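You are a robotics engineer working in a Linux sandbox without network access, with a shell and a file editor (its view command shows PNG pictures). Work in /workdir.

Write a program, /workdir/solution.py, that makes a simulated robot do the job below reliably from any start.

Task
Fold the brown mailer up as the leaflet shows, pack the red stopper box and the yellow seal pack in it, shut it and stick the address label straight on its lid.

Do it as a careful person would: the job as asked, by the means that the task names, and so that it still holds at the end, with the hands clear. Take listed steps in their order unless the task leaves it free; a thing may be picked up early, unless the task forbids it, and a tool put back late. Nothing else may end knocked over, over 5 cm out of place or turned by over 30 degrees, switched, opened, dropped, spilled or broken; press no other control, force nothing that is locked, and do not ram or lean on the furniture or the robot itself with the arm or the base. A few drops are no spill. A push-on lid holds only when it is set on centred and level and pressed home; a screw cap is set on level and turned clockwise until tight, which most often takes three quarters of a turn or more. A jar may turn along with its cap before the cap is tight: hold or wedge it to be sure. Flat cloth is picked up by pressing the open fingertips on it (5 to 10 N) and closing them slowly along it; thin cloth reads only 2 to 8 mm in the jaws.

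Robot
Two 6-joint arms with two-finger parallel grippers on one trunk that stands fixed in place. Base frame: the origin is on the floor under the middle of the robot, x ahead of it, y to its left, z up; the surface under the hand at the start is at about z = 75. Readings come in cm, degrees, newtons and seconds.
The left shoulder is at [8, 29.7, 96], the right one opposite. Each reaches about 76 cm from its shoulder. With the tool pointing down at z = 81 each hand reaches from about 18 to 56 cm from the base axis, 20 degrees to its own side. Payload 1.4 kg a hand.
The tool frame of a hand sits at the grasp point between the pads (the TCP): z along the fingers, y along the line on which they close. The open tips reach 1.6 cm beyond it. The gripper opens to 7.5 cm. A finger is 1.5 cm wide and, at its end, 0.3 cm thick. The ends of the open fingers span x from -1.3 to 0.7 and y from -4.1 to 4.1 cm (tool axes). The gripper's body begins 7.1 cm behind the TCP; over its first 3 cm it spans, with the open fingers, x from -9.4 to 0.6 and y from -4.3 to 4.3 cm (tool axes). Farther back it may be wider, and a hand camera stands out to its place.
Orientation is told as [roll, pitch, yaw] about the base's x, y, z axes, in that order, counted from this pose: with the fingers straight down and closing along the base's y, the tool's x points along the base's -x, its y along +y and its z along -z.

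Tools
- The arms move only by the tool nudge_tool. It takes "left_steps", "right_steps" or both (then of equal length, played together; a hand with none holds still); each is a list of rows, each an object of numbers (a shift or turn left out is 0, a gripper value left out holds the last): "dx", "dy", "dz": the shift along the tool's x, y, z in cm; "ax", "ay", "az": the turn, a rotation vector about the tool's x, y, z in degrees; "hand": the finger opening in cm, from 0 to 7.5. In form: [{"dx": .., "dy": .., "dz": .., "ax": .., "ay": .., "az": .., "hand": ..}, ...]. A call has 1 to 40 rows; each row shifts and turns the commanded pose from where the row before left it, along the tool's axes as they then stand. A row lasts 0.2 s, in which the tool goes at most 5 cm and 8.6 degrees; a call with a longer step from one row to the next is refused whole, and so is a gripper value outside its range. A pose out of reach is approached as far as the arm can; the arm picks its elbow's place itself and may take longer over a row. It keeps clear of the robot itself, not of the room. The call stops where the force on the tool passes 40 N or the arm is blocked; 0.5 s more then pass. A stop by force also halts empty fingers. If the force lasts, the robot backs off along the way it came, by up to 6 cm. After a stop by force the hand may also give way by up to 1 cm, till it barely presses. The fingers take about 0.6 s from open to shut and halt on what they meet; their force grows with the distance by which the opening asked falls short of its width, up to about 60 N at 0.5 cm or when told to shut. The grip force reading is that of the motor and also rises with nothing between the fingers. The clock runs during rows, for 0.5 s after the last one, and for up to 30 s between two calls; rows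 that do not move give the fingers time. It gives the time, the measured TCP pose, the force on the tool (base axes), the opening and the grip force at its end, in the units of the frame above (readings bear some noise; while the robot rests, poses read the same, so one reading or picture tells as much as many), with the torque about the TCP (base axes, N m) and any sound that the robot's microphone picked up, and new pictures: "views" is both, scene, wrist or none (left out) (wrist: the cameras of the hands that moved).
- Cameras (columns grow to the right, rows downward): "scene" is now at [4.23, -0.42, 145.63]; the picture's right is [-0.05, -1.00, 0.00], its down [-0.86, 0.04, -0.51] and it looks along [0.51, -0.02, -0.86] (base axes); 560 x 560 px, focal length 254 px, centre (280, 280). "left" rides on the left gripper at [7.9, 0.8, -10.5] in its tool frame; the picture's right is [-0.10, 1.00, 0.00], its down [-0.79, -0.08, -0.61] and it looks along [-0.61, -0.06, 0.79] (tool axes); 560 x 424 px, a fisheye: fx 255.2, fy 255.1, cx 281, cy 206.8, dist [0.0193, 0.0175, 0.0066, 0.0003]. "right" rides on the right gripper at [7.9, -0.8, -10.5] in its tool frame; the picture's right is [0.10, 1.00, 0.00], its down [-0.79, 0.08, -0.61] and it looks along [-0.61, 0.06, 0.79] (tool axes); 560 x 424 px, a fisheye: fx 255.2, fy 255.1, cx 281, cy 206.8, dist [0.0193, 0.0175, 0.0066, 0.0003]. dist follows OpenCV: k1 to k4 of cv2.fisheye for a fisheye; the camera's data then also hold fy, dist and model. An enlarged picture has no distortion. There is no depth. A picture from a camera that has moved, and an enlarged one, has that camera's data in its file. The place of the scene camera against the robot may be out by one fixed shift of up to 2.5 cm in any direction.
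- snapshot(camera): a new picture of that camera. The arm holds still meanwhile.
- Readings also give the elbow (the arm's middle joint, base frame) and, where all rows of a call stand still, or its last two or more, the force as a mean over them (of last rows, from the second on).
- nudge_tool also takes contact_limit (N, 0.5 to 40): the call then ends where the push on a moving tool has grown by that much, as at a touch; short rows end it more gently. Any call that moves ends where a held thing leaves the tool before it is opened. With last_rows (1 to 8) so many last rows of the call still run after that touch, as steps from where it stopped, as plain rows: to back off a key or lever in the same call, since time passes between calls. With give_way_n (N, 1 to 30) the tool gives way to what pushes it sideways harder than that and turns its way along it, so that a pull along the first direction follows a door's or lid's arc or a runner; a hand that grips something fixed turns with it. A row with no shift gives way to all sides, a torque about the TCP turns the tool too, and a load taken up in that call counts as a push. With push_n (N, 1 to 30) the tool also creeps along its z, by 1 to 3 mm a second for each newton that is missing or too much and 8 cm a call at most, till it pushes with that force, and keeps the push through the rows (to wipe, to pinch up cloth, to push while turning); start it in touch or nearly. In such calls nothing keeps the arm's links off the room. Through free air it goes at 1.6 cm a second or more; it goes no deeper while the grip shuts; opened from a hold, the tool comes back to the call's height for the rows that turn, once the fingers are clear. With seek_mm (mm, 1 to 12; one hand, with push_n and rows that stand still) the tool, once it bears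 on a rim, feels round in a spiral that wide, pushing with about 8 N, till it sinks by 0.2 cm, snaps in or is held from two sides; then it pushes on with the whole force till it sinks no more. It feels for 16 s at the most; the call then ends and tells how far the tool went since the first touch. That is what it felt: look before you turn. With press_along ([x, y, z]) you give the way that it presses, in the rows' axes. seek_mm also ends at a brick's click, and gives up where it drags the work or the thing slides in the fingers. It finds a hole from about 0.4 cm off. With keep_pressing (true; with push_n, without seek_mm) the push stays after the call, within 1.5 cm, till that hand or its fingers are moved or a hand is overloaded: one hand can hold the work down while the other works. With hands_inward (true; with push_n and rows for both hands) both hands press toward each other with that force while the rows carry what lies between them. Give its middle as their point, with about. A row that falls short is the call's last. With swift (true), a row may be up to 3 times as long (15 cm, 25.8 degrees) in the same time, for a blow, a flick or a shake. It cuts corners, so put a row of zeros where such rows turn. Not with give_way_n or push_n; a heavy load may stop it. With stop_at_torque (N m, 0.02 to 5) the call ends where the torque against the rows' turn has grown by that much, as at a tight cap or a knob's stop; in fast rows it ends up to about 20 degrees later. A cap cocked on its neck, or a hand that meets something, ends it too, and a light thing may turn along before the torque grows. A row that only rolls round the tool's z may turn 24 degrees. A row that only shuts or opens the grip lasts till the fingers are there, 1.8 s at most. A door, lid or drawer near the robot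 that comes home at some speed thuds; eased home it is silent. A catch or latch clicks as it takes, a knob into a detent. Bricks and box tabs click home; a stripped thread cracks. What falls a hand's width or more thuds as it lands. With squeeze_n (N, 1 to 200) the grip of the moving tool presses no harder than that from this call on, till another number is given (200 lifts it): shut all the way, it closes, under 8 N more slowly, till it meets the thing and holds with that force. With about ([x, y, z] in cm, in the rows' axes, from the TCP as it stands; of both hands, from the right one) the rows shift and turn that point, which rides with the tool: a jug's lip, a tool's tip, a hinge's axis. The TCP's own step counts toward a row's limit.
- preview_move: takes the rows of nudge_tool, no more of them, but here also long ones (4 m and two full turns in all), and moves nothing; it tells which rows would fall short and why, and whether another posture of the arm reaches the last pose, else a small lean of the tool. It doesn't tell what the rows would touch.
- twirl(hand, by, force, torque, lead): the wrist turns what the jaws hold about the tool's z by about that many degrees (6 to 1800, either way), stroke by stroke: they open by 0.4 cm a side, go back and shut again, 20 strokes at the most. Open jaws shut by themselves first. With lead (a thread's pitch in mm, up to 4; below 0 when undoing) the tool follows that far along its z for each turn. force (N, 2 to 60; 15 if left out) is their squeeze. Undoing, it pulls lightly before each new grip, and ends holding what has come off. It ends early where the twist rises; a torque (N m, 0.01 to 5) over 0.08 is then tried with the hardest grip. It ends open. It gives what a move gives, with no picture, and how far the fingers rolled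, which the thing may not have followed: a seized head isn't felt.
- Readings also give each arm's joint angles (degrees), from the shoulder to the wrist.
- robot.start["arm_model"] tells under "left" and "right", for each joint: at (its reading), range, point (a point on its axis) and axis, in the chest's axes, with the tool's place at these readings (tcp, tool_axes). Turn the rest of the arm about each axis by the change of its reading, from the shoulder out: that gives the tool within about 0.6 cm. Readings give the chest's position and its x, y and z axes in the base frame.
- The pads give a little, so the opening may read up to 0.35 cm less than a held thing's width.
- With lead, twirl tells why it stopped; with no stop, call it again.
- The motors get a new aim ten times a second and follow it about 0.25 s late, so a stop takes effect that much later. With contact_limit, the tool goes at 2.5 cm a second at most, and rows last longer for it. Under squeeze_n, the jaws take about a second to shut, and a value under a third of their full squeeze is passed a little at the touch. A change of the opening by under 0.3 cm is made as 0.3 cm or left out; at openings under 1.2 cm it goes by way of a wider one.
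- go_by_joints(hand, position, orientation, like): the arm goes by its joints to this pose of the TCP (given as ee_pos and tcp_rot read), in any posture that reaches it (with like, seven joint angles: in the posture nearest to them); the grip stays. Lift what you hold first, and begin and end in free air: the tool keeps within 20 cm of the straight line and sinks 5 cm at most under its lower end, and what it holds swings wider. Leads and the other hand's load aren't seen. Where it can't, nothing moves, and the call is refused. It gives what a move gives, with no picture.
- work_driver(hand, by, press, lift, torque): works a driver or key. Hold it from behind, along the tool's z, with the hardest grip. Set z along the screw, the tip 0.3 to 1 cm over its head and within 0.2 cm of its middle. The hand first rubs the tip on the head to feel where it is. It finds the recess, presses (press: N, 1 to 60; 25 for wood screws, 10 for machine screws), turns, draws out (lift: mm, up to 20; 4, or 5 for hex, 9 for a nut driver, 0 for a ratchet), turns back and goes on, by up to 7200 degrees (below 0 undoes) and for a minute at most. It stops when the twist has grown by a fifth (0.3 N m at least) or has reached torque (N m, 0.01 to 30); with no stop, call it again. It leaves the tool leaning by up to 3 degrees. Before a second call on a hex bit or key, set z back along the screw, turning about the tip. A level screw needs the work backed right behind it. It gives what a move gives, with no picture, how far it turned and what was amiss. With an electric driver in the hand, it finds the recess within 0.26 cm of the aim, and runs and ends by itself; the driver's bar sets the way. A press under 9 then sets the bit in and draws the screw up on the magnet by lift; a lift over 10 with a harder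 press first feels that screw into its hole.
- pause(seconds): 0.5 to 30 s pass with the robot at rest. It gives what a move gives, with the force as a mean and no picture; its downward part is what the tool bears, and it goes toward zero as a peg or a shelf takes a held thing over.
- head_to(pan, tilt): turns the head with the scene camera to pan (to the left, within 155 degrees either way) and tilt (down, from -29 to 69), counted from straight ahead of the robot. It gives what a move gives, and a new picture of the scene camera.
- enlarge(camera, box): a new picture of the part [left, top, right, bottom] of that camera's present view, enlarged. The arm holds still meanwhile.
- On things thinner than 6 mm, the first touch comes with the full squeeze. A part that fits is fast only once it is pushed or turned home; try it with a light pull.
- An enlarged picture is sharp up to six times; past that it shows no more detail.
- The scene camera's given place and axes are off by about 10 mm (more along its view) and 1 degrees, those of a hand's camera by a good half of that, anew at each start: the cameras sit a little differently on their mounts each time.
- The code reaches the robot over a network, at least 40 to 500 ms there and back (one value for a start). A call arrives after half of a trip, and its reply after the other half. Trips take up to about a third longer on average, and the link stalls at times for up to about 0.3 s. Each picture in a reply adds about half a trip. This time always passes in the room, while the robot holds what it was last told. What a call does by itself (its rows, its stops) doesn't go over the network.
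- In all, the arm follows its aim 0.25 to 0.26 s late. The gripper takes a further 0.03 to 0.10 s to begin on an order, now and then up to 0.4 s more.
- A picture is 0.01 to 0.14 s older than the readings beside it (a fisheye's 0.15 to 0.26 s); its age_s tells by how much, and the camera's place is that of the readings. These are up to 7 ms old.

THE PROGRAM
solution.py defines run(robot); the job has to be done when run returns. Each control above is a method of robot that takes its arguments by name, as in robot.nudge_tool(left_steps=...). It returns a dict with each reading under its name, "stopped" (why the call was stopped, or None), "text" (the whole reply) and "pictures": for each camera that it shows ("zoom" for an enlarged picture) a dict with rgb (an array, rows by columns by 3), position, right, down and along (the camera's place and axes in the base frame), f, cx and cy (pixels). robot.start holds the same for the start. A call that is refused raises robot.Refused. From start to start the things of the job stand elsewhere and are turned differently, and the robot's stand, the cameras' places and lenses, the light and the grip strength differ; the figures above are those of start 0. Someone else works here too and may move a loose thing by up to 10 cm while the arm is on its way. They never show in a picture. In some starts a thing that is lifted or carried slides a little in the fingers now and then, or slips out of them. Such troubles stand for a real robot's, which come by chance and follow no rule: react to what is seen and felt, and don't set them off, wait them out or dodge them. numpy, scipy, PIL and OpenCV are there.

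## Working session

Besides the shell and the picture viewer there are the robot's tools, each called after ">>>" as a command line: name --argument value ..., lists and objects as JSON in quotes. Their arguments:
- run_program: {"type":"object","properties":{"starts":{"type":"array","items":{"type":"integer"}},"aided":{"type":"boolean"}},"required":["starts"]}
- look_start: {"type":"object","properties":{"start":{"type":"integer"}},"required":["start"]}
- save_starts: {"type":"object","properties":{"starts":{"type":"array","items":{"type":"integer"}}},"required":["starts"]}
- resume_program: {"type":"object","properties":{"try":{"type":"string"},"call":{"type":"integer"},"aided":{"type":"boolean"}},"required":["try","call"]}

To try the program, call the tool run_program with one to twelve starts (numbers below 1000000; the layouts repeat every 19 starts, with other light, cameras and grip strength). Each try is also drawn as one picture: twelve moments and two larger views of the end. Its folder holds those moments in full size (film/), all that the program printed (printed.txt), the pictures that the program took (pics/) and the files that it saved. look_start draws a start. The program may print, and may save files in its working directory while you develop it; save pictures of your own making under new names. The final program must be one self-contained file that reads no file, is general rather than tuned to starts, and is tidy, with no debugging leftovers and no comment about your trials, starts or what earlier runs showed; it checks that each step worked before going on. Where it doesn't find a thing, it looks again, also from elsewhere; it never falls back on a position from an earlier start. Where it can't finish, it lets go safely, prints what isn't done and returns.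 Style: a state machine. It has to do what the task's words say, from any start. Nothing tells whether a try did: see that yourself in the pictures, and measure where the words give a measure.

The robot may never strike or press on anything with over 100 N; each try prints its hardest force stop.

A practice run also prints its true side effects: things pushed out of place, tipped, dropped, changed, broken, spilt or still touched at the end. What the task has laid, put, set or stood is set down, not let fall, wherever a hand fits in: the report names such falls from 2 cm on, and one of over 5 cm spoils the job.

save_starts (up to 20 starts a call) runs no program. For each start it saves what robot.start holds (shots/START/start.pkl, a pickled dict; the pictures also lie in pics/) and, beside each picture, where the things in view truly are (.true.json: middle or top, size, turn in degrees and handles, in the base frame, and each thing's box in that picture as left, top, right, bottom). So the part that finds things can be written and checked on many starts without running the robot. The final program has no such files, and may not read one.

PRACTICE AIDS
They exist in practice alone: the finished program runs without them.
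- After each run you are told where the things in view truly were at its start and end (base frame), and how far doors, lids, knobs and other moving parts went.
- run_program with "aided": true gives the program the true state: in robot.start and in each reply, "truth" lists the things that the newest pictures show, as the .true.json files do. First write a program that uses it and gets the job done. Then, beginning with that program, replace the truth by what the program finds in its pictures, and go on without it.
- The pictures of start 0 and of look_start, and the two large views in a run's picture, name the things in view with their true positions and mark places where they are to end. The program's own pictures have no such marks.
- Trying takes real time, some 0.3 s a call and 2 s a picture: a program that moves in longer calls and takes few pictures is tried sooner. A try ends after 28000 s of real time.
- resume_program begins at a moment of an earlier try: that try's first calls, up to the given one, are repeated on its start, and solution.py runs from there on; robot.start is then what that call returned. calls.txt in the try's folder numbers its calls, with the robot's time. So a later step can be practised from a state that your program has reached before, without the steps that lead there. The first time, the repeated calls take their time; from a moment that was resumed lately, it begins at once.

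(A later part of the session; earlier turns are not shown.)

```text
truly, at the start (base frame, cm): brown mailer middle [26.0, -8.1, 75.1], turned -108.0 degrees; red stopper box middle [47.2, 12.9, 76.4], turned -14.0 degrees; brown mailer inside top [26.3, -8.2, 75.3], turned -108.0 degrees; yellow seal pack middle [35.5, 28.3, 75.9], turned -163.0 degrees; address label middle [40.5, -40.8, 82.5], turned -73.0 degrees; brown mailer left outer wall middle [30.2, 4.6, 75.1], turned to 0.0 degrees (shut 90.0, open 0.0); brown mailer left wall top middle [31.4, 8.3, 75.1], turned to 0.0 degrees (shut 90.0, open 0.0); brown mailer right back ear middle [31.2, -22.8, 75.1], turned to 0.0 degrees (shut 90.0, open 0.0); brown mailer left front ear middle [20.8, 6.5, 75.1], turned to -0.0 degrees (shut 90.0, open 0.0); brown mailer right lid wing middle [40.7, -25.0, 75.1], turned to 0.0 degrees (shut 90.0, open 0.0); brown mailer left inner wall middle [32.6, 11.9, 75.1], turned to 0.0 degrees (shut 90.0, open 0.0); label feeder middle [44.4, -39.6, 78.7], turned -73.0 degrees; brown mailer left back ear middle [38.9, 0.5, 75.1], turned to 0.0 degrees (shut 90.0, open 0.0); brown mailer back wall middle [35.2, -11.2, 75.1], turned to -0.0 degrees (shut 90.0, open 0.0); brown mailer lid middle [44.2, -14.2, 75.1], turned to -0.0 degrees (shut 90.0, open 0.0); brown mailer front wall middle [16.8, -5.1, 75.1], turned to 0.0 degrees (shut 90.0, open 0.0)
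truly, at the end (base frame, cm): brown mailer middle [40.7, 6.0, 75.1], turned -86.0 degrees; red stopper box middle [40.8, 9.3, 76.7], turned 4.0 degrees; address label middle [41.6, 4.2, 82.2], turned -86.0 degrees; label feeder middle [44.3, -39.6, 78.7], turned -73.0 degrees; brown mailer left wall top middle [40.1, 15.5, 82.3], turned to 87.4 degrees (shut 90.0, open 0.0); brown mailer left outer wall middle [40.0, 15.8, 78.7], turned to 89.6 degrees (shut 90.0, open 0.0); brown mailer left inner wall middle [40.1, 15.1, 78.8], turned to 92.0 degrees (shut 90.0, open 0.0); red scrap tray middle [41.5, -67.0, 76.7], turned -90.0 degrees; brown mailer front wall middle [34.5, 5.6, 78.7], turned to 89.3 degrees (shut 90.0, open 0.0); brown mailer tuck flap middle [34.8, 5.6, 78.6], turned to 88.5 degrees (shut 90.0, open 0.0); brown mailer lid middle [40.7, 6.0, 82.0], turned to 91.2 degrees (shut 90.0, open 0.0); brown mailer right wall top middle [41.3, -3.5, 82.3], turned to 84.7 degrees (shut 90.0, open 0.0); brown mailer right front ear middle [37.9, -3.7, 78.6], turned to 89.5 degrees (shut 90.0, open 0.0)
truly, parts that move: brown mailer left outer wall turns from 90 (shut) to 0 (open) degrees: 0 at the start, -0.3 to 90.3 on the way, 89.6 at the end; brown mailer left wall top turns from 90 (shut) to 0 (open) degrees: 0 at the start, 0 to 99.3 on the way, 87.4 at the end; brown mailer right back ear turns from 90 (shut) to 0 (open) degrees: 0 at the start, 0 to 170.4 on the way, 89.6 at the end; brown mailer left front ear turns from 90 (shut) to 0 (open) degrees: -0 at the start, -76.4 to 158.7 on the way, 89.5 at the end; brown mailer right lid wing turns from 90 (shut) to 0 (open) degrees: 0 at the start, 0 to 94.6 on the way, 89.2 at the end; brown mailer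 left inner wall turns from 90 (shut) to 0 (open) degrees: 0 at the start, 0 to 109.4 on the way, 92 at the end; brown mailer left back ear turns from 90 (shut) to 0 (open) degrees: 0 at the start, 0 to 172 on the way, 89.6 at the end; brown mailer back wall turns from 90 (shut) to 0 (open) degrees: -0 at the start, -0.8 to 91.1 on the way, 91 at the end
Done. The label lies 0 degrees off straight, 0.5 cm from its mark.

start 1337: the program ran to its end; ended at 1164 s after 513 calls; force stops 0; side effects: none; picture: runs/051_start1337/film.png
truly, at the start (base frame, cm): brown mailer middle [35.5, -0.3, 75.1], turned -110.0 degrees; red stopper box middle [31.4, 26.4, 76.4], turned -50.0 degrees; brown mailer inside top [35.8, -0.4, 75.3], turned -110.0 degrees; yellow seal pack middle [64.3, 23.7, 75.9], turned 73.0 degrees; address label middle [50.8, -41.9, 82.5], turned -82.0 degrees; brown mailer right outer wall middle [30.9, -12.9, 75.1], turned to 0.0 degrees (shut 90.0, open 0.0); brown mailer right wall top middle [29.6, -16.6, 75.1], turned to 0.0 degrees (shut 90.0, open 0.0); brown mailer right inner wall middle [28.3, -20.2, 75.1], turned to 0.0 degrees (shut 90.0, open 0.0); brown mailer right front ear middle [22.3, -8.6, 75.1], turned to -0.0 degrees (shut 90.0, open 0.0); brown mailer right back ear middle [40.3, -15.1, 75.1], turned to 0.0 degrees (shut 90.0, open 0.0); brown mailer left front ear middle [30.6, 14.5, 75.1], turned to -0.0 degrees (shut 90.0, open 0.0); brown mailer front wall middle [26.4, 3.0, 75.1], turned to 0.0 degrees (shut 90.0, open 0.0); brown mailer back wall middle [44.6, -3.6, 75.1], turned to -0.0 degrees (shut 90.0, open 0.0); brown mailer left outer wall middle [40.0, 12.3, 75.1], turned to 0.0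 degrees (shut 90.0, open 0.0); brown mailer left wall top middle [41.3, 15.9, 75.1], turned to 0.0 degrees (shut 90.0, open 0.0); brown mailer right lid wing middle [49.7, -17.6, 75.1], turned to 0.0 degrees (shut 90.0, open 0.0)
truly, at the end (base frame, cm): brown mailer middle [43.4, 7.4, 75.1], turned -84.0 degrees; red stopper box middle [31.1, 33.2, 76.4], turned 48.0 degrees; brown mailer inside top [43.8, 7.5, 75.3], turned -84.0 degrees; yellow seal pack middle [56.1, 34.2, 75.9], turned 30.0 degrees; address label middle [50.8, -41.9, 82.5], turned -82.0 degrees; brown mailer left lid wing middle [48.3, 19.4, 88.3], turned to 0.7 degrees (shut 90.0, open 0.0); brown mailer left wall top middle [42.3, 16.9, 82.3], turned to 81.8 degrees (shut 90.0, open 0.0); brown mailer left front ear middle [39.0, 16.5, 78.5], turned to 89.6 degrees (shut 90.0, open 0.0); brown mailer left outer wall middle [42.3, 17.2, 78.7], turned to 89.7 degrees (shut 90.0, open 0.0); brown mailer left inner wall middle [42.4, 16.5, 78.8], turned to 97.6 degrees (shut 90.0, open 0.0); label feeder middle [54.8, -41.4, 78.7], turned -82.0 degrees; brown mailer left back ear middle [45.7, 17.3, 78.6], turned to 89.6 degrees (shut 90.0, open 0.0); red scrap tray middle [41.5, -67.0, 76.7], turned -90.0 degrees; brown mailer tuck flap middle [49.6, 8.2, 97.4], turned to 0.6 degrees (shut 90.0, open 0.0); brown mailer front wall middle [37.4, 6.8, 78.7], turned to 91.0 degrees (shut 90.0, open 0.0); brown mailer lid middle [49.6, 8.1, 88.2], turned to 0.1 degrees (shut 90.0, open 0.0)
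truly, parts that move: brown mailer right outer wall turns from 90 (shut) to 0 (open) degrees: 0 at the start, -3.5 to 57.3 on the way, 10.2 at the end; brown mailer right wall top turns from 90 (shut) to 0 (open) degrees: 0 at the start, 0 to 155.2 on the way, 96.5 at the end; brown mailer right inner wall turns from 90 (shut) to 0 (open) degrees: 0 at the start, -2.5 to 77.9 on the way, 39.8 at the end; brown mailer right front ear turns from 90 (shut) to 0 (open) degrees: -0 at the start, -77.1 to 159.5 on the way, 86.8 at the end; brown mailer right back ear turns from 90 (shut) to 0 (open) degrees: 0 at the start, 0 to 172 on the way, 91.1 at the end; brown mailer left front ear turns from 90 (shut) to 0 (open) degrees: -0 at the start, -77.1 to 159.2 on the way, 89.6 at the end; brown mailer front wall turns from 90 (shut) to 0 (open) degrees: 0 at the start, 0 to 161 on the way, 91 at the end; brown mailer back wall turns from 90 (shut) to 0 (open) degrees: -0 at the start, -0.8 to 90.5 on the way, 89.6 at the end
Not done: the right wall; packing; shutting the lid; the label

start 1338: the program ran to its end; ended at 819 s after 394 calls; force stops 0; side effects: none; picture: runs/051_start1338/film.png
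truly, at the start (base frame, cm): brown mailer middle [43.3, -5.8, 75.1], turned -43.0 degrees; red stopper box middle [46.4, 30.1, 76.4], turned -48.0 degrees; brown mailer inside top [43.6, -5.5, 75.3], turned -43.0 degrees; yellow seal pack middle [63.4, 29.9, 75.9], turned -147.0 degrees; address label middle [45.5, -36.3, 82.5], turned -79.0 degrees; label feeder middle [49.5, -35.5, 78.7], turned -79.0 degrees; red scrap tray middle [51.5, -62.0, 76.7], turned -90.0 degrees; brown mailer right front ear middle [45.8, -21.1, 75.1], turned to -0.0 degrees (shut 90.0, open 0.0); brown mailer front wall middle [36.8, -12.9, 75.1], turned to 0.0 degrees (shut 90.0, open 0.0); brown mailer left lid wing middle [48.1, 16.1, 75.1], turned to 0.0 degrees (shut 90.0, open 0.0); brown mailer left inner wall middle [27.8, 8.5, 75.1], turned to 0.0 degrees (shut 90.0, open 0.0)
truly, at the end (base frame, cm): brown mailer middle [42.9, 5.5, 75.1], turned -88.0 degrees; red stopper box middle [43.2, 8.8, 76.7], turned -1.0 degrees; address label middle [43.7, 3.8, 82.2], turned -89.0 degrees; label feeder middle [49.5, -35.5, 78.7], turned -79.0 degrees; brown mailer left wall top middle [42.6, 15.1, 82.3], turned to 84.5 degrees (shut 90.0, open 0.0); brown mailer left front ear middle [39.2, 14.9, 78.6], turned to 89.5 degrees (shut 90.0, open 0.0); brown mailer left outer wall middle [42.6, 15.4, 78.7], turned to 89.6 degrees (shut 90.0, open 0.0); brown mailer left inner wall middle [42.6, 14.7, 78.8], turned to 94.9 degrees (shut 90.0, open 0.0); brown mailer left lid wing middle [42.7, 14.3, 79.4], turned to 89.2 degrees (shut 90.0, open 0.0); brown mailer front wall middle [36.7, 5.3, 78.7], turned to 89.3 degrees (shut 90.0, open 0.0); brown mailer tuck flap middle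 [37.0, 5.4, 78.6], turned to 88.5 degrees (shut 90.0, open 0.0); brown mailer lid middle [42.9, 5.5, 82.0], turned to 91.1 degrees (shut 90.0, open 0.0); red scrap tray middle [51.5, -62.0, 76.7], turned -90.0 degrees
truly, parts that move: brown mailer right front ear turns from 90 (shut) to 0 (open) degrees: -0 at the start, -75.9 to 157.9 on the way, 89.6 at the end; brown mailer front wall turns from 90 (shut) to 0 (open) degrees: 0 at the start, 0 to 160.7 on the way, 89.3 at the end; brown mailer left lid wing turns from 90 (shut) to 0 (open) degrees: 0 at the start, 0 to 92.3 on the way, 89.2 at the end; brown mailer left inner wall turns from 90 (shut) to 0 (open) degrees: 0 at the start, 0 to 110 on the way, 94.9 at the end; brown mailer left wall top turns from 90 (shut) to 0 (open) degrees: 0 at the start, 0 to 99.5 on the way, 84.5 at the end; brown mailer left back ear turns from 90 (shut) to 0 (open) degrees: 0 at the start, 0 to 172 on the way, 89.6 at the end; brown mailer left front ear turns from 90 (shut) to 0 (open) degrees: -0 at the start, -75.9 to 159.6 on the way, 89.5 at the end; brown mailer left outer wall turns from 90 (shut) to 0 (open) degrees: 0 at the start, -0.8 to 90.3 on the way, 89.6 at the end
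Done. The label lies 0 degrees off straight, 0.6 cm from its mark.

start 1339: the program ran to its end; ended at 912 s after 457 calls; force stops 0; side effects: none; picture: runs/051_start1339/film.png
truly, at the start (base frame, cm): brown mailer middle [35.9, -0.1, 75.1], turned -85.0 degrees; red stopper box middle [49.5, 30.2, 76.4], turned 166.0 degrees; brown mailer inside top [36.3, 0.0, 75.3], turned -85.0 degrees; yellow seal pack middle [71.4, 25.8, 75.9], turned 138.0 degrees; address label middle [40.9, -39.5, 82.5], turned -91.0 degrees; brown mailer left outer wall middle [34.6, 13.3, 75.1], turned to 0.0 degrees (shut 90.0, open 0.0); brown mailer right front ear middle [27.5, -13.2, 75.1], turned to -0.0 degrees (shut 90.0, open 0.0); brown mailer left wall top middle [34.3, 17.1, 75.1], turned to 0.0 degrees (shut 90.0, open 0.0); brown mailer left front ear middle [25.2, 11.3, 75.1], turned to -0.0 degrees (shut 90.0, open 0.0); brown mailer right outer wall middle [37.1, -13.4, 75.1], turned to 0.0 degrees (shut 90.0, open 0.0); brown mailer left inner wall middle [33.9, 21.0, 75.1], turned to 0.0 degrees (shut 90.0, open 0.0); brown mailer right wall top middle [37.5, -17.3, 75.1], turned to 0.0 degrees (shut 90.0, open 0.0); brown mailer front wall middle [26.2, -1.0, 75.1], turned to 0.0 degrees (shut 90.0, open 0.0); brown mailer left back ear middle [44.3, 13.0, 75.1], turned to 0.0 degrees (shut 90.0, open 0.0); brown mailer right inner wall middle [37.8, -21.1, 75.1], turned to 0.0 degrees (shut 90.0, open 0.0); brown mailer right back ear middle [46.5, -11.4, 75.1], turned to 0.0 degrees (shut 90.0, open 0.0)
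truly, at the end (base frame, cm): brown mailer middle [43.3, 7.5, 75.1], turned -88.0 degrees; red stopper box middle [43.9, 10.5, 76.7], turned -178.0 degrees; address label middle [45.0, 5.5, 82.3], turned -88.0 degrees; label feeder middle [45.0, -39.6, 78.7], turned -91.0 degrees; brown mailer left wall top middle [43.0, 17.0, 82.3], turned to 82.9 degrees (shut 90.0, open 0.0); brown mailer left outer wall middle [42.9, 17.3, 78.7], turned to 89.7 degrees (shut 90.0, open 0.0); brown mailer left inner wall middle [43.0, 16.6, 78.8], turned to 96.5 degrees (shut 90.0, open 0.0); brown mailer left lid wing middle [43.1, 16.2, 79.4], turned to 89.2 degrees (shut 90.0, open 0.0); brown mailer front wall middle [37.1, 7.3, 78.7], turned to 89.3 degrees (shut 90.0, open 0.0); brown mailer tuck flap middle [37.4, 7.3, 78.6], turned to 88.5 degrees (shut 90.0, open 0.0); brown mailer lid middle [43.3, 7.5, 82.0], turned to 91.1 degrees (shut 90.0, open 0.0)
truly, parts that move: brown mailer left outer wall turns from 90 (shut) to 0 (open) degrees: 0 at the start, -0.8 to 90.3 on the way, 89.7 at the end; brown mailer right front ear turns from 90 (shut) to 0 (open) degrees: -0 at the start, -77.1 to 159 on the way, 89.6 at the end; brown mailer left wall top turns from 90 (shut) to 0 (open) degrees: 0 at the start, 0 to 99.4 on the way, 82.9 at the end; brown mailer left front ear turns from 90 (shut) to 0 (open) degrees: -0 at the start, -77.1 to 158.6 on the way, 89.6 at the end; brown mailer right outer wall turns from 90 (shut) to 0 (open) degrees: 0 at the start, -0.3 to 90.3 on the way, 89.7 at the end; brown mailer left inner wall turns from 90 (shut) to 0 (open) degrees: 0 at the start, 0 to 110.5 on the way, 96.5 at the end; brown mailer right wall top turns from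 90 (shut) to 0 (open) degrees: 0 at the start, 0 to 99.4 on the way, 83.1 at the end; brown mailer front wall turns from 90 (shut) to 0 (open) degrees: 0 at the start, 0 to 161 on the way, 89.3 at the end
Trouble in survey: did not find the label
Trouble in stick_label: did not find the label
Trouble in stick_label: did not find the label
Done. The label lies 0 degrees off straight, 1.4 cm from its mark.

start 1340: the program ran to its end; ended at 1237 s after 537 calls; force stops 0; side effects: none; picture: runs/051_start1340/film.png
truly, at the start (base frame, cm): brown mailer middle [37.4, -9.9, 75.1], turned -82.0 degrees; red stopper box middle [47.5, 13.5, 76.4], turned 151.0 degrees; brown mailer inside top [37.8, -9.9, 75.3], turned -82.0 degrees; yellow seal pack middle [43.4, 25.2, 75.9], turned 5.0 degrees; address label middle [46.9, -43.0, 82.5], turned -115.0 degrees; brown mailer right front ear middle [29.7, -23.4, 75.1], turned to -0.0 degrees (shut 90.0, open 0.0); brown mailer right outer wall middle [39.3, -23.2, 75.1], turned to 0.0 degrees (shut 90.0, open 0.0); brown mailer right wall top middle [39.9, -27.0, 75.1], turned to 0.0 degrees (shut 90.0, open 0.0); brown mailer right inner wall middle [40.4, -30.8, 75.1], turned to 0.0 degrees (shut 90.0, open 0.0); brown mailer front wall middle [27.9, -11.3, 75.1], turned to 0.0 degrees (shut 90.0, open 0.0); brown mailer right back ear middle [48.6, -20.7, 75.1], turned to 0.0 degrees (shut 90.0, open 0.0); brown mailer left front ear middle [26.2, 0.9, 75.1], turned to -0.0 degrees (shut 90.0, open 0.0); brown mailer left wall top middle [35.0, 7.2, 75.1], turned to 0.0 degrees (shut 90.0, open 0.0); brown mailer left inner wall middle [34.5, 11.0, 75.1], turned to 0.0 degrees (shut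 90.0, open 0.0); brown mailer left outer wall middle [35.6, 3.3, 75.1], turned to 0.0 degrees (shut 90.0, open 0.0); brown mailer back wall middle [47.1, -8.6, 75.1], turned to -0.0 degrees (shut 90.0, open 0.0)
truly, at the end (base frame, cm): brown mailer middle [44.1, 7.0, 75.1], turned -83.0 degrees; red stopper box middle [64.3, 30.7, 76.4], turned 160.0 degrees; brown mailer inside top [44.5, 7.0, 75.3], turned -83.0 degrees; yellow seal pack middle [49.5, 30.4, 75.9], turned 0.0 degrees; address label middle [46.9, -43.0, 82.5], turned -115.0 degrees; brown mailer left wall top middle [43.0, 16.4, 82.3], turned to 78.1 degrees (shut 90.0, open 0.0); brown mailer left inner wall middle [43.0, 16.1, 78.9], turned to 101.2 degrees (shut 90.0, open 0.0); brown mailer right lid wing middle [52.1, -3.5, 88.3], turned to 0.1 degrees (shut 90.0, open 0.0); brown mailer left outer wall middle [42.9, 16.8, 78.7], turned to 89.7 degrees (shut 90.0, open 0.0); brown mailer right front ear middle [41.9, -3.0, 78.5], turned to 86.0 degrees (shut 90.0, open 0.0); brown mailer right back ear middle [48.9, -2.8, 78.7], turned to 72.2 degrees (shut 90.0, open 0.0); brown mailer right inner wall middle [45.7, -7.2, 79.5], turned to 41.6 degrees (shut 90.0, open 0.0); brown mailer left lid wing middle [49.4, 19.1, 88.3], turned to 0.6 degrees (shut 90.0, open 0.0); brown mailer left back ear middle [46.5, 16.9, 78.7], turned to 89.6 degrees (shut 90.0, open 0.0); brown mailer right outer wall middle [45.6, -6.3, 75.8], turned to 9.8 degrees (shut 90.0, open 0.0); brown mailer lid middle [50.7, 7.8, 88.2], turned to -0.2 degrees (shut 90.0, open 0.0)
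truly, parts that move: brown mailer right front ear turns from 90 (shut) to 0 (open) degrees: -0 at the start, -77.2 to 155.9 on the way, 86 at the end; brown mailer right outer wall turns from 90 (shut) to 0 (open) degrees: 0 at the start, -6.9 to 55.3 on the way, 9.8 at the end; brown mailer right wall top turns from 90 (shut) to 0 (open) degrees: 0 at the start, -0.1 to 156.6 on the way, 88.4 at the end; brown mailer right inner wall turns from 90 (shut) to 0 (open) degrees: 0 at the start, 0 to 75 on the way, 41.6 at the end; brown mailer front wall turns from 90 (shut) to 0 (open) degrees: 0 at the start, 0 to 161.1 on the way, 90.9 at the end; brown mailer right back ear turns from 90 (shut) to 0 (open) degrees: 0 at the start, 0 to 172 on the way, 72.2 at the end; brown mailer left front ear turns from 90 (shut) to 0 (open) degrees: -0 at the start, -77.2 to 158.8 on the way, 89.6 at the end; brown mailer left wall top turns from 90 (shut) to 0 (open) degrees: 0 at the start, 0 to 99.6 on the way, 78.1 at the end

start 1343: the program ran to its end; ended at 879 s after 432 calls; force stops 0; side effects: none; picture: runs/051_start1343/film.png
truly, at the start (base frame, cm): brown mailer middle [26.3, -0.2, 75.1], turned -84.0 degrees; red stopper box middle [43.3, 37.6, 76.4], turned 179.0 degrees; brown mailer inside top [26.7, -0.2, 75.3], turned -84.0 degrees; yellow seal pack middle [24.1, 38.3, 75.9], turned 120.0 degrees; address label middle [48.8, -22.5, 82.5], turned -100.0 degrees; brown mailer right outer wall middle [27.7, -13.5, 75.1], turned to 0.0 degrees (shut 90.0, open 0.0); brown mailer back wall middle [36.0, 0.8, 75.1], turned to -0.0 degrees (shut 90.0, open 0.0); brown mailer front wall middle [16.7, -1.2, 75.1], turned to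 0.0 degrees (shut 90.0, open 0.0); brown mailer right back ear middle [37.1, -11.4, 75.1], turned to 0.0 degrees (shut 90.0, open 0.0); brown mailer right front ear middle [18.0, -13.4, 75.1], turned to -0.0 degrees (shut 90.0, open 0.0); brown mailer right wall top middle [28.1, -17.4, 75.1], turned to 0.0 degrees (shut 90.0, open 0.0); brown mailer left inner wall middle [24.2, 20.8, 75.1], turned to 0.0 degrees (shut 90.0, open 0.0); brown mailer left back ear middle [34.6, 13.0, 75.1], turned to 0.0 degrees (shut 90.0, open 0.0); brown mailer left wall top middle [24.6, 17.0, 75.1], turned to 0.0 degrees (shut 90.0, open 0.0); brown mailer left lid wing middle [44.3, 13.1, 75.1], turned to 0.0 degrees (shut 90.0, open 0.0); brown mailer left outer wall middle [25.0, 13.1, 75.1], turned to 0.0 degrees (shut 90.0, open 0.0)
truly, at the end (base frame, cm): brown mailer middle [41.2, 6.5, 75.1], turned -89.0 degrees; red stopper box middle [42.0, 9.8, 76.7], turned 172.0 degrees; address label middle [42.5, 4.7, 82.2], turned -90.0 degrees; brown mailer left wall top middle [41.1, 16.0, 82.3], turned to 87.8 degrees (shut 90.0, open 0.0); brown mailer left front ear middle [37.7, 16.0, 78.6], turned to 89.5 degrees (shut 90.0, open 0.0); red scrap tray middle [41.5, -57.0, 76.7], turned -90.0 degrees; brown mailer left outer wall middle [41.1, 16.3, 78.7], turned to 89.6 degrees (shut 90.0, open 0.0); brown mailer left lid wing middle [41.2, 15.2, 79.4], turned to 89.2 degrees (shut 90.0, open 0.0); brown mailer left inner wall middle [41.1, 15.6, 78.8], turned to 91.6 degrees (shut 90.0, open 0.0); label feeder middle [52.8, -23.3, 78.7], turned -100.0 degrees; brown mailer front wall middle [35.0, 6.4, 78.7], turned to 89.3 degrees (shut 90.0, open 0.0); brown mailer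 tuck flap middle [35.3, 6.4, 78.6], turned to 88.5 degrees (shut 90.0, open 0.0); brown mailer lid middle [41.2, 6.5, 82.0], turned to 91.2 degrees (shut 90.0, open 0.0); brown mailer right wall top middle [41.3, -3.0, 82.3], turned to 88.3 degrees (shut 90.0, open 0.0); brown mailer right front ear middle [37.8, -3.1, 78.6], turned to 89.5 degrees (shut 90.0, open 0.0)
truly, parts that move: brown mailer right outer wall turns from 90 (shut) to 0 (open) degrees: 0 at the start, -0.7 to 90.3 on the way, 89.6 at the end; brown mailer back wall turns from 90 (shut) to 0 (open) degrees: -0 at the start, -1.2 to 91.1 on the way, 91 at the end; brown mailer front wall turns from 90 (shut) to 0 (open) degrees: 0 at the start, 0 to 161.1 on the way, 89.3 at the end; brown mailer right back ear turns from 90 (shut) to 0 (open) degrees: 0 at the start, 0 to 172 on the way, 89.6 at the end; brown mailer right front ear turns from 90 (shut) to 0 (open) degrees: -0 at the start, -77.4 to 159 on the way, 89.5 at the end; brown mailer right wall top turns from 90 (shut) to 0 (open) degrees: 0 at the start, 0 to 99.4 on the way, 88.3 at the end; brown mailer left inner wall turns from 90 (shut) to 0 (open) degrees: 0 at the start, 0 to 108.2 on the way, 91.6 at the end; brown mailer left back ear turns from 90 (shut) to 0 (open) degrees: 0 at the start, 0 to 172 on the way, 89.6 at the end
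Trouble in fold_back_ears: the red stopper box has been moved
Done. The label lies 1 degrees off straight, 1.0 cm from its mark.

start 1344: the program ran to its end; ended at 775 s after 385 calls; force stops 0; side effects: none; picture: runs/051_start1344/film.png
truly, at the start (base frame, cm): brown mailer middle [29.6, -0.4, 75.1], turned -97.0 degrees; red stopper box middle [35.9, 31.1, 76.4], turned 163.0 degrees; brown mailer inside top [29.9, -0.5, 75.3], turned -97.0 degrees; yellow seal pack middle [49.7, 22.2, 75.9], turned 112.0 degrees; address label middle [53.0, -27.5, 82.5], turned -96.0 degrees; brown mailer right outer wall middle [27.9, -13.7, 75.1], turned to 0.0 degrees (shut 90.0, open 0.0); brown mailer right back ear middle [37.5, -13.8, 75.1], turned to 0.0 degrees (shut 90.0, open 0.0); brown mailer back wall middle [39.2, -1.7, 75.1], turned to -0.0 degrees (shut 90.0, open 0.0); brown mailer right wall top middle [27.4, -17.6, 75.1], turned to 0.0 degrees (shut 90.0, open 0.0); brown mailer right inner wall middle [26.9, -21.4, 75.1], turned to 0.0 degrees (shut 90.0, open 0.0); brown mailer right front ear middle [18.5, -11.4, 75.1], turned to -0.0 degrees (shut 90.0, open 0.0); brown mailer front wall middle [20.0, 0.8, 75.1], turned to 0.0 degrees (shut 90.0, open 0.0); brown mailer right lid wing middle [47.3, -14.1, 75.1], turned to 0.0 degrees (shut 90.0, open 0.0); brown mailer lid middle [48.6, -2.9, 75.1], turned to -0.0 degrees (shut 90.0, open 0.0); brown mailer left back ear middle [40.6, 10.5, 75.1], turned to 0.0 degrees (shut 90.0, open 0.0); brown mailer left outer wall middle [31.2, 12.8, 75.1], turned to 0.0 degrees (shut 90.0, open 0.0)
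truly, at the end (base frame, cm): brown mailer middle [41.4, 7.7, 75.1], turned -86.0 degrees; red stopper box middle [41.7, 10.8, 76.7], turned -177.0 degrees; address label middle [42.8, 5.8, 82.2], turned -86.0 degrees; brown mailer left wall top middle [40.8, 17.2, 82.3], turned to 86.7 degrees (shut 90.0, open 0.0); brown mailer left front ear middle [37.4, 17.0, 78.6], turned to 89.5 degrees (shut 90.0, open 0.0); brown mailer left outer wall middle [40.8, 17.5, 78.7], turned to 89.6 degrees (shut 90.0, open 0.0); brown mailer left lid wing middle [40.9, 16.4, 79.4], turned to 89.1 degrees (shut 90.0, open 0.0); brown mailer left inner wall middle [40.8, 16.8, 78.8], turned to 92.8 degrees (shut 90.0, open 0.0); red scrap tray middle [46.5, -62.0, 76.7], turned -90.0 degrees; brown mailer front wall middle [35.2, 7.3, 78.7], turned to 89.3 degrees (shut 90.0, open 0.0); brown mailer tuck flap middle [35.5, 7.3, 78.6], turned to 88.5 degrees (shut 90.0, open 0.0); brown mailer lid middle [41.4, 7.7, 82.0], turned to 91.2 degrees (shut 90.0, open 0.0); label feeder middle [57.1, -27.9, 78.7], turned -96.0 degrees
truly, parts that move: brown mailer right outer wall turns from 90 (shut) to 0 (open) degrees: 0 at the start, -0.3 to 90.3 on the way, 89.6 at the end; brown mailer right back ear turns from 90 (shut) to 0 (open) degrees: 0 at the start, 0 to 172 on the way, 89.6 at the end; brown mailer back wall turns from 90 (shut) to 0 (open) degrees: -0 at the start, -0.9 to 91.1 on the way, 91 at the end; brown mailer right wall top turns from 90 (shut) to 0 (open) degrees: 0 at the start, 0 to 99.6 on the way, 84.6 at the end; brown mailer right inner wall turns from 90 (shut) to 0 (open) degrees: 0 at the start, 0 to 108.2 on the way, 94.8 at the end; brown mailer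 right front ear turns from 90 (shut) to 0 (open) degrees: -0 at the start, -77.4 to 159.1 on the way, 89.5 at the end; brown mailer front wall turns from 90 (shut) to 0 (open) degrees: 0 at the start, 0 to 161.1 on the way, 89.3 at the end; brown mailer right lid wing turns from 90 (shut) to 0 (open) degrees: 0 at the start, 0 to 95.4 on the way, 89.2 at the end
Done. The label lies 0 degrees off straight, 1.0 cm from its mark.

start 1347: the program ran to its end; ended at 1108 s after 484 calls; force stops 2, the hardest at 40 N; side effects: none; picture: runs/051_start1347/film.png
truly, at the start (base frame, cm): brown mailer middle [41.4, -2.8, 75.1], turned -81.0 degrees; red stopper box middle [53.2, 23.1, 76.4], turned -175.0 degrees; brown mailer inside top [41.8, -2.7, 75.3], turned -81.0 degrees; yellow seal pack middle [75.7, 12.2, 75.9], turned -44.0 degrees; address label middle [59.4, -33.2, 82.5], turned -107.0 degrees; brown mailer right front ear middle [33.9, -16.4, 75.1], turned to -0.0 degrees (shut 90.0, open 0.0); brown mailer front wall middle [31.9, -4.3, 75.1], turned to 0.0 degrees (shut 90.0, open 0.0); brown mailer right outer wall middle [43.5, -16.0, 75.1], turned to 0.0 degrees (shut 90.0, open 0.0); brown mailer right wall top middle [44.1, -19.8, 75.1], turned to 0.0 degrees (shut 90.0, open 0.0); brown mailer right inner wall middle [44.7, -23.6, 75.1], turned to 0.0 degrees (shut 90.0, open 0.0); brown mailer left front ear middle [30.1, 7.9, 75.1], turned to -0.0 degrees (shut 90.0, open 0.0); brown mailer right back ear middle [52.8, -13.4, 75.1], turned to 0.0 degrees (shut 90.0, open 0.0); brown mailer back wall middle [51.0, -1.3, 75.1], turned to -0.0 degrees (shut 90.0, open 0.0); brown mailer left outer wall middle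 [39.4, 10.5, 75.1], turned to 0.0 degrees (shut 90.0, open 0.0); brown mailer left wall top middle [38.8, 14.3, 75.1], turned to 0.0 degrees (shut 90.0, open 0.0); brown mailer left back ear middle [49.0, 10.8, 75.1], turned to 0.0 degrees (shut 90.0, open 0.0)
truly, at the end (base frame, cm): brown mailer middle [44.0, 7.8, 75.1], turned -90.0 degrees; red stopper box middle [64.2, 31.8, 76.4], turned 160.0 degrees; brown mailer inside top [44.4, 7.8, 75.3], turned -90.0 degrees; yellow seal pack middle [53.3, 32.8, 75.9], turned -5.0 degrees; address label middle [59.4, -33.2, 82.5], turned -107.0 degrees; brown mailer left wall top middle [44.1, 17.3, 82.3], turned to 85.9 degrees (shut 90.0, open 0.0); brown mailer left lid wing middle [50.1, 19.1, 88.3], turned to 0.7 degrees (shut 90.0, open 0.0); brown mailer left outer wall middle [44.1, 17.7, 78.7], turned to 89.6 degrees (shut 90.0, open 0.0); brown mailer left inner wall middle [44.1, 16.9, 78.8], turned to 93.5 degrees (shut 90.0, open 0.0); brown mailer left back ear middle [47.4, 17.3, 78.6], turned to 89.6 degrees (shut 90.0, open 0.0); brown mailer front wall middle [37.9, 7.8, 78.7], turned to 91.1 degrees (shut 90.0, open 0.0); brown mailer tuck flap middle [50.1, 7.8, 97.4], turned to 0.5 degrees (shut 90.0, open 0.0); brown mailer right inner wall middle [44.0, -7.5, 80.8], turned to 36.2 degrees (shut 90.0, open 0.0); brown mailer right wall top middle [43.9, -9.0, 77.3], turned to 64.4 degrees (shut 90.0, open 0.0); brown mailer lid middle [50.1, 7.8, 88.2], turned to 0.1 degrees (shut 90.0, open 0.0)
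truly, parts that move: brown mailer right front ear turns from 90 (shut) to 0 (open) degrees: -0 at the start, -74.8 to 159.3 on the way, 87.6 at the end; brown mailer front wall turns from 90 (shut) to 0 (open) degrees: 0 at the start, 0 to 160.3 on the way, 91.1 at the end; brown mailer right outer wall turns from 90 (shut) to 0 (open) degrees: 0 at the start, -0.3 to 74.8 on the way, 14.7 at the end; brown mailer right wall top turns from 90 (shut) to 0 (open) degrees: 0 at the start, 0 to 117.6 on the way, 64.4 at the end; brown mailer right inner wall turns from 90 (shut) to 0 (open) degrees: 0 at the start, 0 to 79.1 on the way, 36.2 at the end; brown mailer left front ear turns from 90 (shut) to 0 (open) degrees: -0 at the start, -74.8 to 159.3 on the way, 89.6 at the end; brown mailer right back ear turns from 90 (shut) to 0 (open) degrees: 0 at the start, 0 to 172 on the way, 89.3 at the end; brown mailer back wall turns from 90 (shut) to 0 (open) degrees: -0 at the start, -0.9 to 90.2 on the way, 90.2 at the end
Trouble in fold_back_ears: did not get the yellow seal pack squarely
Trouble in roll_right_side: stopped in row 3 (right hand): the arm was blocked; the commanded pose is now the measured one
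Trouble in roll_right_side: stopped in row 2 (right hand): the force on the tool passed its limit at 40 N (the readings are from after the stop); the commanded pose is now the measured one
Trouble in roll_right_side: stopped in row 4 (right hand): the force on the tool passed its limit at 40 N (the readings are from after the stop); the commanded pose is now the measured one
Not done: the right wall; packing; shutting the lid; the label

start 1348: the program ran to its end; ended at 863 s after 434 calls; force stops 0; side effects: none; picture: runs/051_start1348/film.png
truly, at the start (base frame, cm): brown mailer middle [41.5, -6.8, 75.1], turned -79.0 degrees; red stopper box middle [58.0, 17.6, 76.4], turned -168.0 degrees; brown mailer inside top [41.9, -6.8, 75.3], turned -79.0 degrees; yellow seal pack middle [47.1, 26.1, 75.9], turned -67.0 degrees; address label middle [41.7, -41.3, 82.5], turned -105.0 degrees; brown mailer left wall top middle [38.1, 10.1, 75.1], turned to 0.0 degrees (shut 90.0, open 0.0); brown mailer left inner wall middle [37.4, 13.9, 75.1], turned to 0.0 degrees (shut 90.0, open 0.0); brown mailer left front ear middle [29.7, 3.3, 75.1], turned to -0.0 degrees (shut 90.0, open 0.0); brown mailer left outer wall middle [38.9, 6.3, 75.1], turned to 0.0 degrees (shut 90.0, open 0.0); brown mailer left back ear middle [48.5, 7.0, 75.1], turned to 0.0 degrees (shut 90.0, open 0.0); brown mailer front wall middle [32.0, -8.7, 75.1], turned to 0.0 degrees (shut 90.0, open 0.0); label feeder middle [45.6, -42.4, 78.7], turned -105.0 degrees; brown mailer back wall middle [51.0, -5.0, 75.1], turned to -0.0 degrees (shut 90.0, open 0.0); brown mailer left lid wing middle [58.2, 8.0, 75.1], turned to 0.0 degrees (shut 90.0, open 0.0);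 red scrap tray middle [41.5, -67.0, 76.7], turned -90.0 degrees; brown mailer right front ear middle [34.5, -20.7, 75.1], turned to -0.0 degrees (shut 90.0, open 0.0)
truly, at the end (base frame, cm): brown mailer middle [41.9, 7.0, 75.1], turned -88.0 degrees; red stopper box middle [42.3, 9.9, 76.7], turned -177.0 degrees; address label middle [43.3, 5.2, 82.2], turned -88.0 degrees; label feeder middle [45.6, -42.4, 78.7], turned -105.0 degrees; brown mailer left wall top middle [41.5, 16.5, 82.3], turned to 86.6 degrees (shut 90.0, open 0.0); brown mailer left front ear middle [38.1, 16.4, 78.6], turned to 89.5 degrees (shut 90.0, open 0.0); brown mailer left outer wall middle [41.5, 16.9, 78.7], turned to 89.6 degrees (shut 90.0, open 0.0); brown mailer left lid wing middle [41.6, 15.8, 79.4], turned to 89.0 degrees (shut 90.0, open 0.0); brown mailer left inner wall middle [41.5, 16.2, 78.8], turned to 93.0 degrees (shut 90.0, open 0.0); brown mailer front wall middle [35.7, 6.8, 78.7], turned to 89.3 degrees (shut 90.0, open 0.0); brown mailer tuck flap middle [36.0, 6.8, 78.6], turned to 88.5 degrees (shut 90.0, open 0.0); red scrap tray middle [41.5, -67.0, 76.7], turned -90.0 degrees; brown mailer lid middle [41.9, 7.0, 82.0], turned to 91.2 degrees (shut 90.0, open 0.0)
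truly, parts that move: brown mailer left wall top turns from 90 (shut) to 0 (open) degrees: 0 at the start, 0 to 99.5 on the way, 86.6 at the end; brown mailer left inner wall turns from 90 (shut) to 0 (open) degrees: 0 at the start, 0 to 111.1 on the way, 93 at the end; brown mailer left front ear turns from 90 (shut) to 0 (open) degrees: -0 at the start, -75.4 to 156.8 on the way, 89.5 at the end; brown mailer left outer wall turns from 90 (shut) to 0 (open) degrees: 0 at the start, -0.6 to 90.4 on the way, 89.6 at the end; brown mailer left back ear turns from 90 (shut) to 0 (open) degrees: 0 at the start, 0 to 172 on the way, 89.6 at the end; brown mailer front wall turns from 90 (shut) to 0 (open) degrees: 0 at the start, 0 to 160.5 on the way, 89.3 at the end; brown mailer back wall turns from 90 (shut) to 0 (open) degrees: -0 at the start, -0.9 to 91.1 on the way, 91 at the end; brown mailer left lid wing turns from 90 (shut) to 0 (open) degrees: 0 at the start, 0 to 94.8 on the way, 89 at the end
Trouble in pack: the red stopper box has been moved
Done. The label lies 0 degrees off straight, 1.0 cm from its mark.
```

```bash
cd /workdir; ls runs | tail -14; cp -r dev/fin dev/fin_051; grep -v '^[0-9]*    \.' runs/051_start1339/log.txt | grep -n -i 'label' | cut -c1-220 | head -40
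```

```text
050_start1347
050_start1348
051_start1330
051_start1332
051_start1334
051_start1335
051_start1337
051_start1338
051_start1339
051_start1340
051_start1343
051_start1344
051_start1347
051_start1348
2:4   T M [35.9,-0.1,75.1] 5.0 0; red st [49.5,30.2,76.4] 166.0 0; yellow [71.4,25.8,75.9] 138.0 0; addres [40.9,-39.5,82.5] -1.0 0; label  [45.0,-39.6,78.7] -91.0 0
13:21 label 0.90 [40.3,-39.2,27.4] 0.70
14:23 label 0.93 [40.2,-38.6,25.6] 0.71
15:25 label 0.88 [40.1,-39.4,23.1] 0.72
16:27 label 0.91 [40.3,-38.9,21.2] 0.74
17:28 TROUBLE did not find the label 
29:49 label 0.90 [40.4,-39.1,-1.5] 0.93
208:391 == stick_label 1 t 806.50
211:395 label 0.91 [40.2,-39.1,20.2] 0.74
212:397 label 0.94 [40.2,-38.5,22.3] 0.73
213:399 label 0.89 [40.1,-39.3,23.7] 0.72
214:401 label 0.91 [40.3,-38.8,18.4] 0.75
215:402 TROUBLE did not find the label 
216:402 == stick_label 2 t 817.10
219:406 label 0.91 [40.4,-39.2,22.3] 0.72
220:408 label 0.94 [40.2,-38.5,23.0] 0.73
221:410 label 0.90 [40.1,-39.3,23.6] 0.72
222:412 label 0.91 [40.3,-38.8,19.9] 0.74
223:413 TROUBLE did not find the label 
224:413 == stick_label 3 t 826.50
227:417 label 0.90 [40.2,-39.1,19.1] 0.75
228:419 label 0.94 [40.4,-38.6,-1.6] 0.92
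229:420 label grasp 35 20 (6, 0.5)
236:454 == stick_label 4 t 906.80
```

```bash
cd /workdir/dev; grep -n 'def \|^class ' fin/e_eyes.py; sed -n '/def find_label/,/^    def [a-z_]*(self.*$/p' fin/e_eyes.py | head -90
```

```text
10:def disc(radius):
14:def ground(low, high, cell, height=0.0):
20:def outside_of(outline, pixels):
28:def overlay(view, mask, points, corners_at, guesses):
35:    def cover(x, blur):
45:def fingertip_seen(view, pose):
60:def true_camera(hand, errors, reading, position):
67:def sighting_misfit(hand, errors, sightings, origin, M):
83:def colour_of(view, name):
91:def in_sight(view, grid, mailer):
97:def coloured_spots(view, name, mailer, grid):
105:class Patch:
112:    def __init__(self, view, name, centre, mailer):
123:    def cells(self, points):
128:    def mean(self, values, cells, weights):
134:    def share(self, image, points, weights=1.0):
138:    def edge(self, points, across, weights):
143:    def likeness(self, size, spots, yaw, width):
158:    def fit(self, sizes, widths=(0.4, 0.25, 0.25, 0.15)):
174:def lying(name):
180:class Eyes:
183:    def __init__(self, arms):
187:    def view(self, picture):
190:    def wide(self, gaze=None):
198:    def search(self, finder, *arguments):
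209:    def close(self, point, size):
216:    def correct(self, T, start, end):
222:    def find_blank(self):
237:    def sight(self, hand, blank):
252:    def calibrate(self, sightings, blank):
254:        def split(x):
257:        def misfit(x):
270:    def item_near(self, name, mailer, centre):
279:    def hidden(self, item, mailer):
283:    def item_from(self, hand, name, mailer, expected=None):
300:    def shadow(self, points):
305:    def find_item(self, name, mailer):
315:    def paper_at(self, view, points, corners_at, guesses):
325:    def find_label(self):
347:    def label_at(self, middle, M):
353:    def map_room(self, blank, items, label):
359:        def round_about(points, margin):
373:        def parts_at(seeds):
    def find_label(self):
        """The label's place on its feeder; its heading runs from its free end to the feeder."""
        grid = ground((22, -62), (78, 20), 0.5, FEEDER[2])
        light, best = self.overview.sample(self.overview.light, grid), (0, None)
        cells = ground((-11, -11), (11.1, 11.1), 0.5) - EZ * TABLE
        for yaw in range(-80, 81, 10):
            along, across, _ = np.moveaxis(cells @ turn(EZ, yaw), 2, 0)
            paper = (np.abs(along) < LABEL[0] / 2) & (np.abs(across) < LABEL[1] / 2)
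            feeder = (np.abs(along - 2) < 7) & (np.abs(across) < 5.5) & ~paper
            template = paper / paper.sum() - feeder / feeder.sum()
            score = cv2.matchTemplate(light, template.astype(np.float32), cv2.TM_CCORR)
            if score.max() > best[0]:
                best = score.max(), vec(*grid[22:, 22:][np.unravel_index(score.argmax(), score.shape)][:2], yaw)
        worth, place = best
        if worth < 0.5:
            return None
        view = self.close(put(EZ * FEEDER[2], place), 24)
        points = put(ground((-6.5, -5), (6.5, 5), 0.15, FEEDER[2] - TABLE).reshape(-1, 3), place)
        place, overlap = self.paper_at(view, points, lambda x: put(corners(LABEL, FEEDER[2]), x), [place])
        note("label", worth, place, overlap)
        return place if overlap > 0.8 else None

    def label_at(self, middle, M):
```

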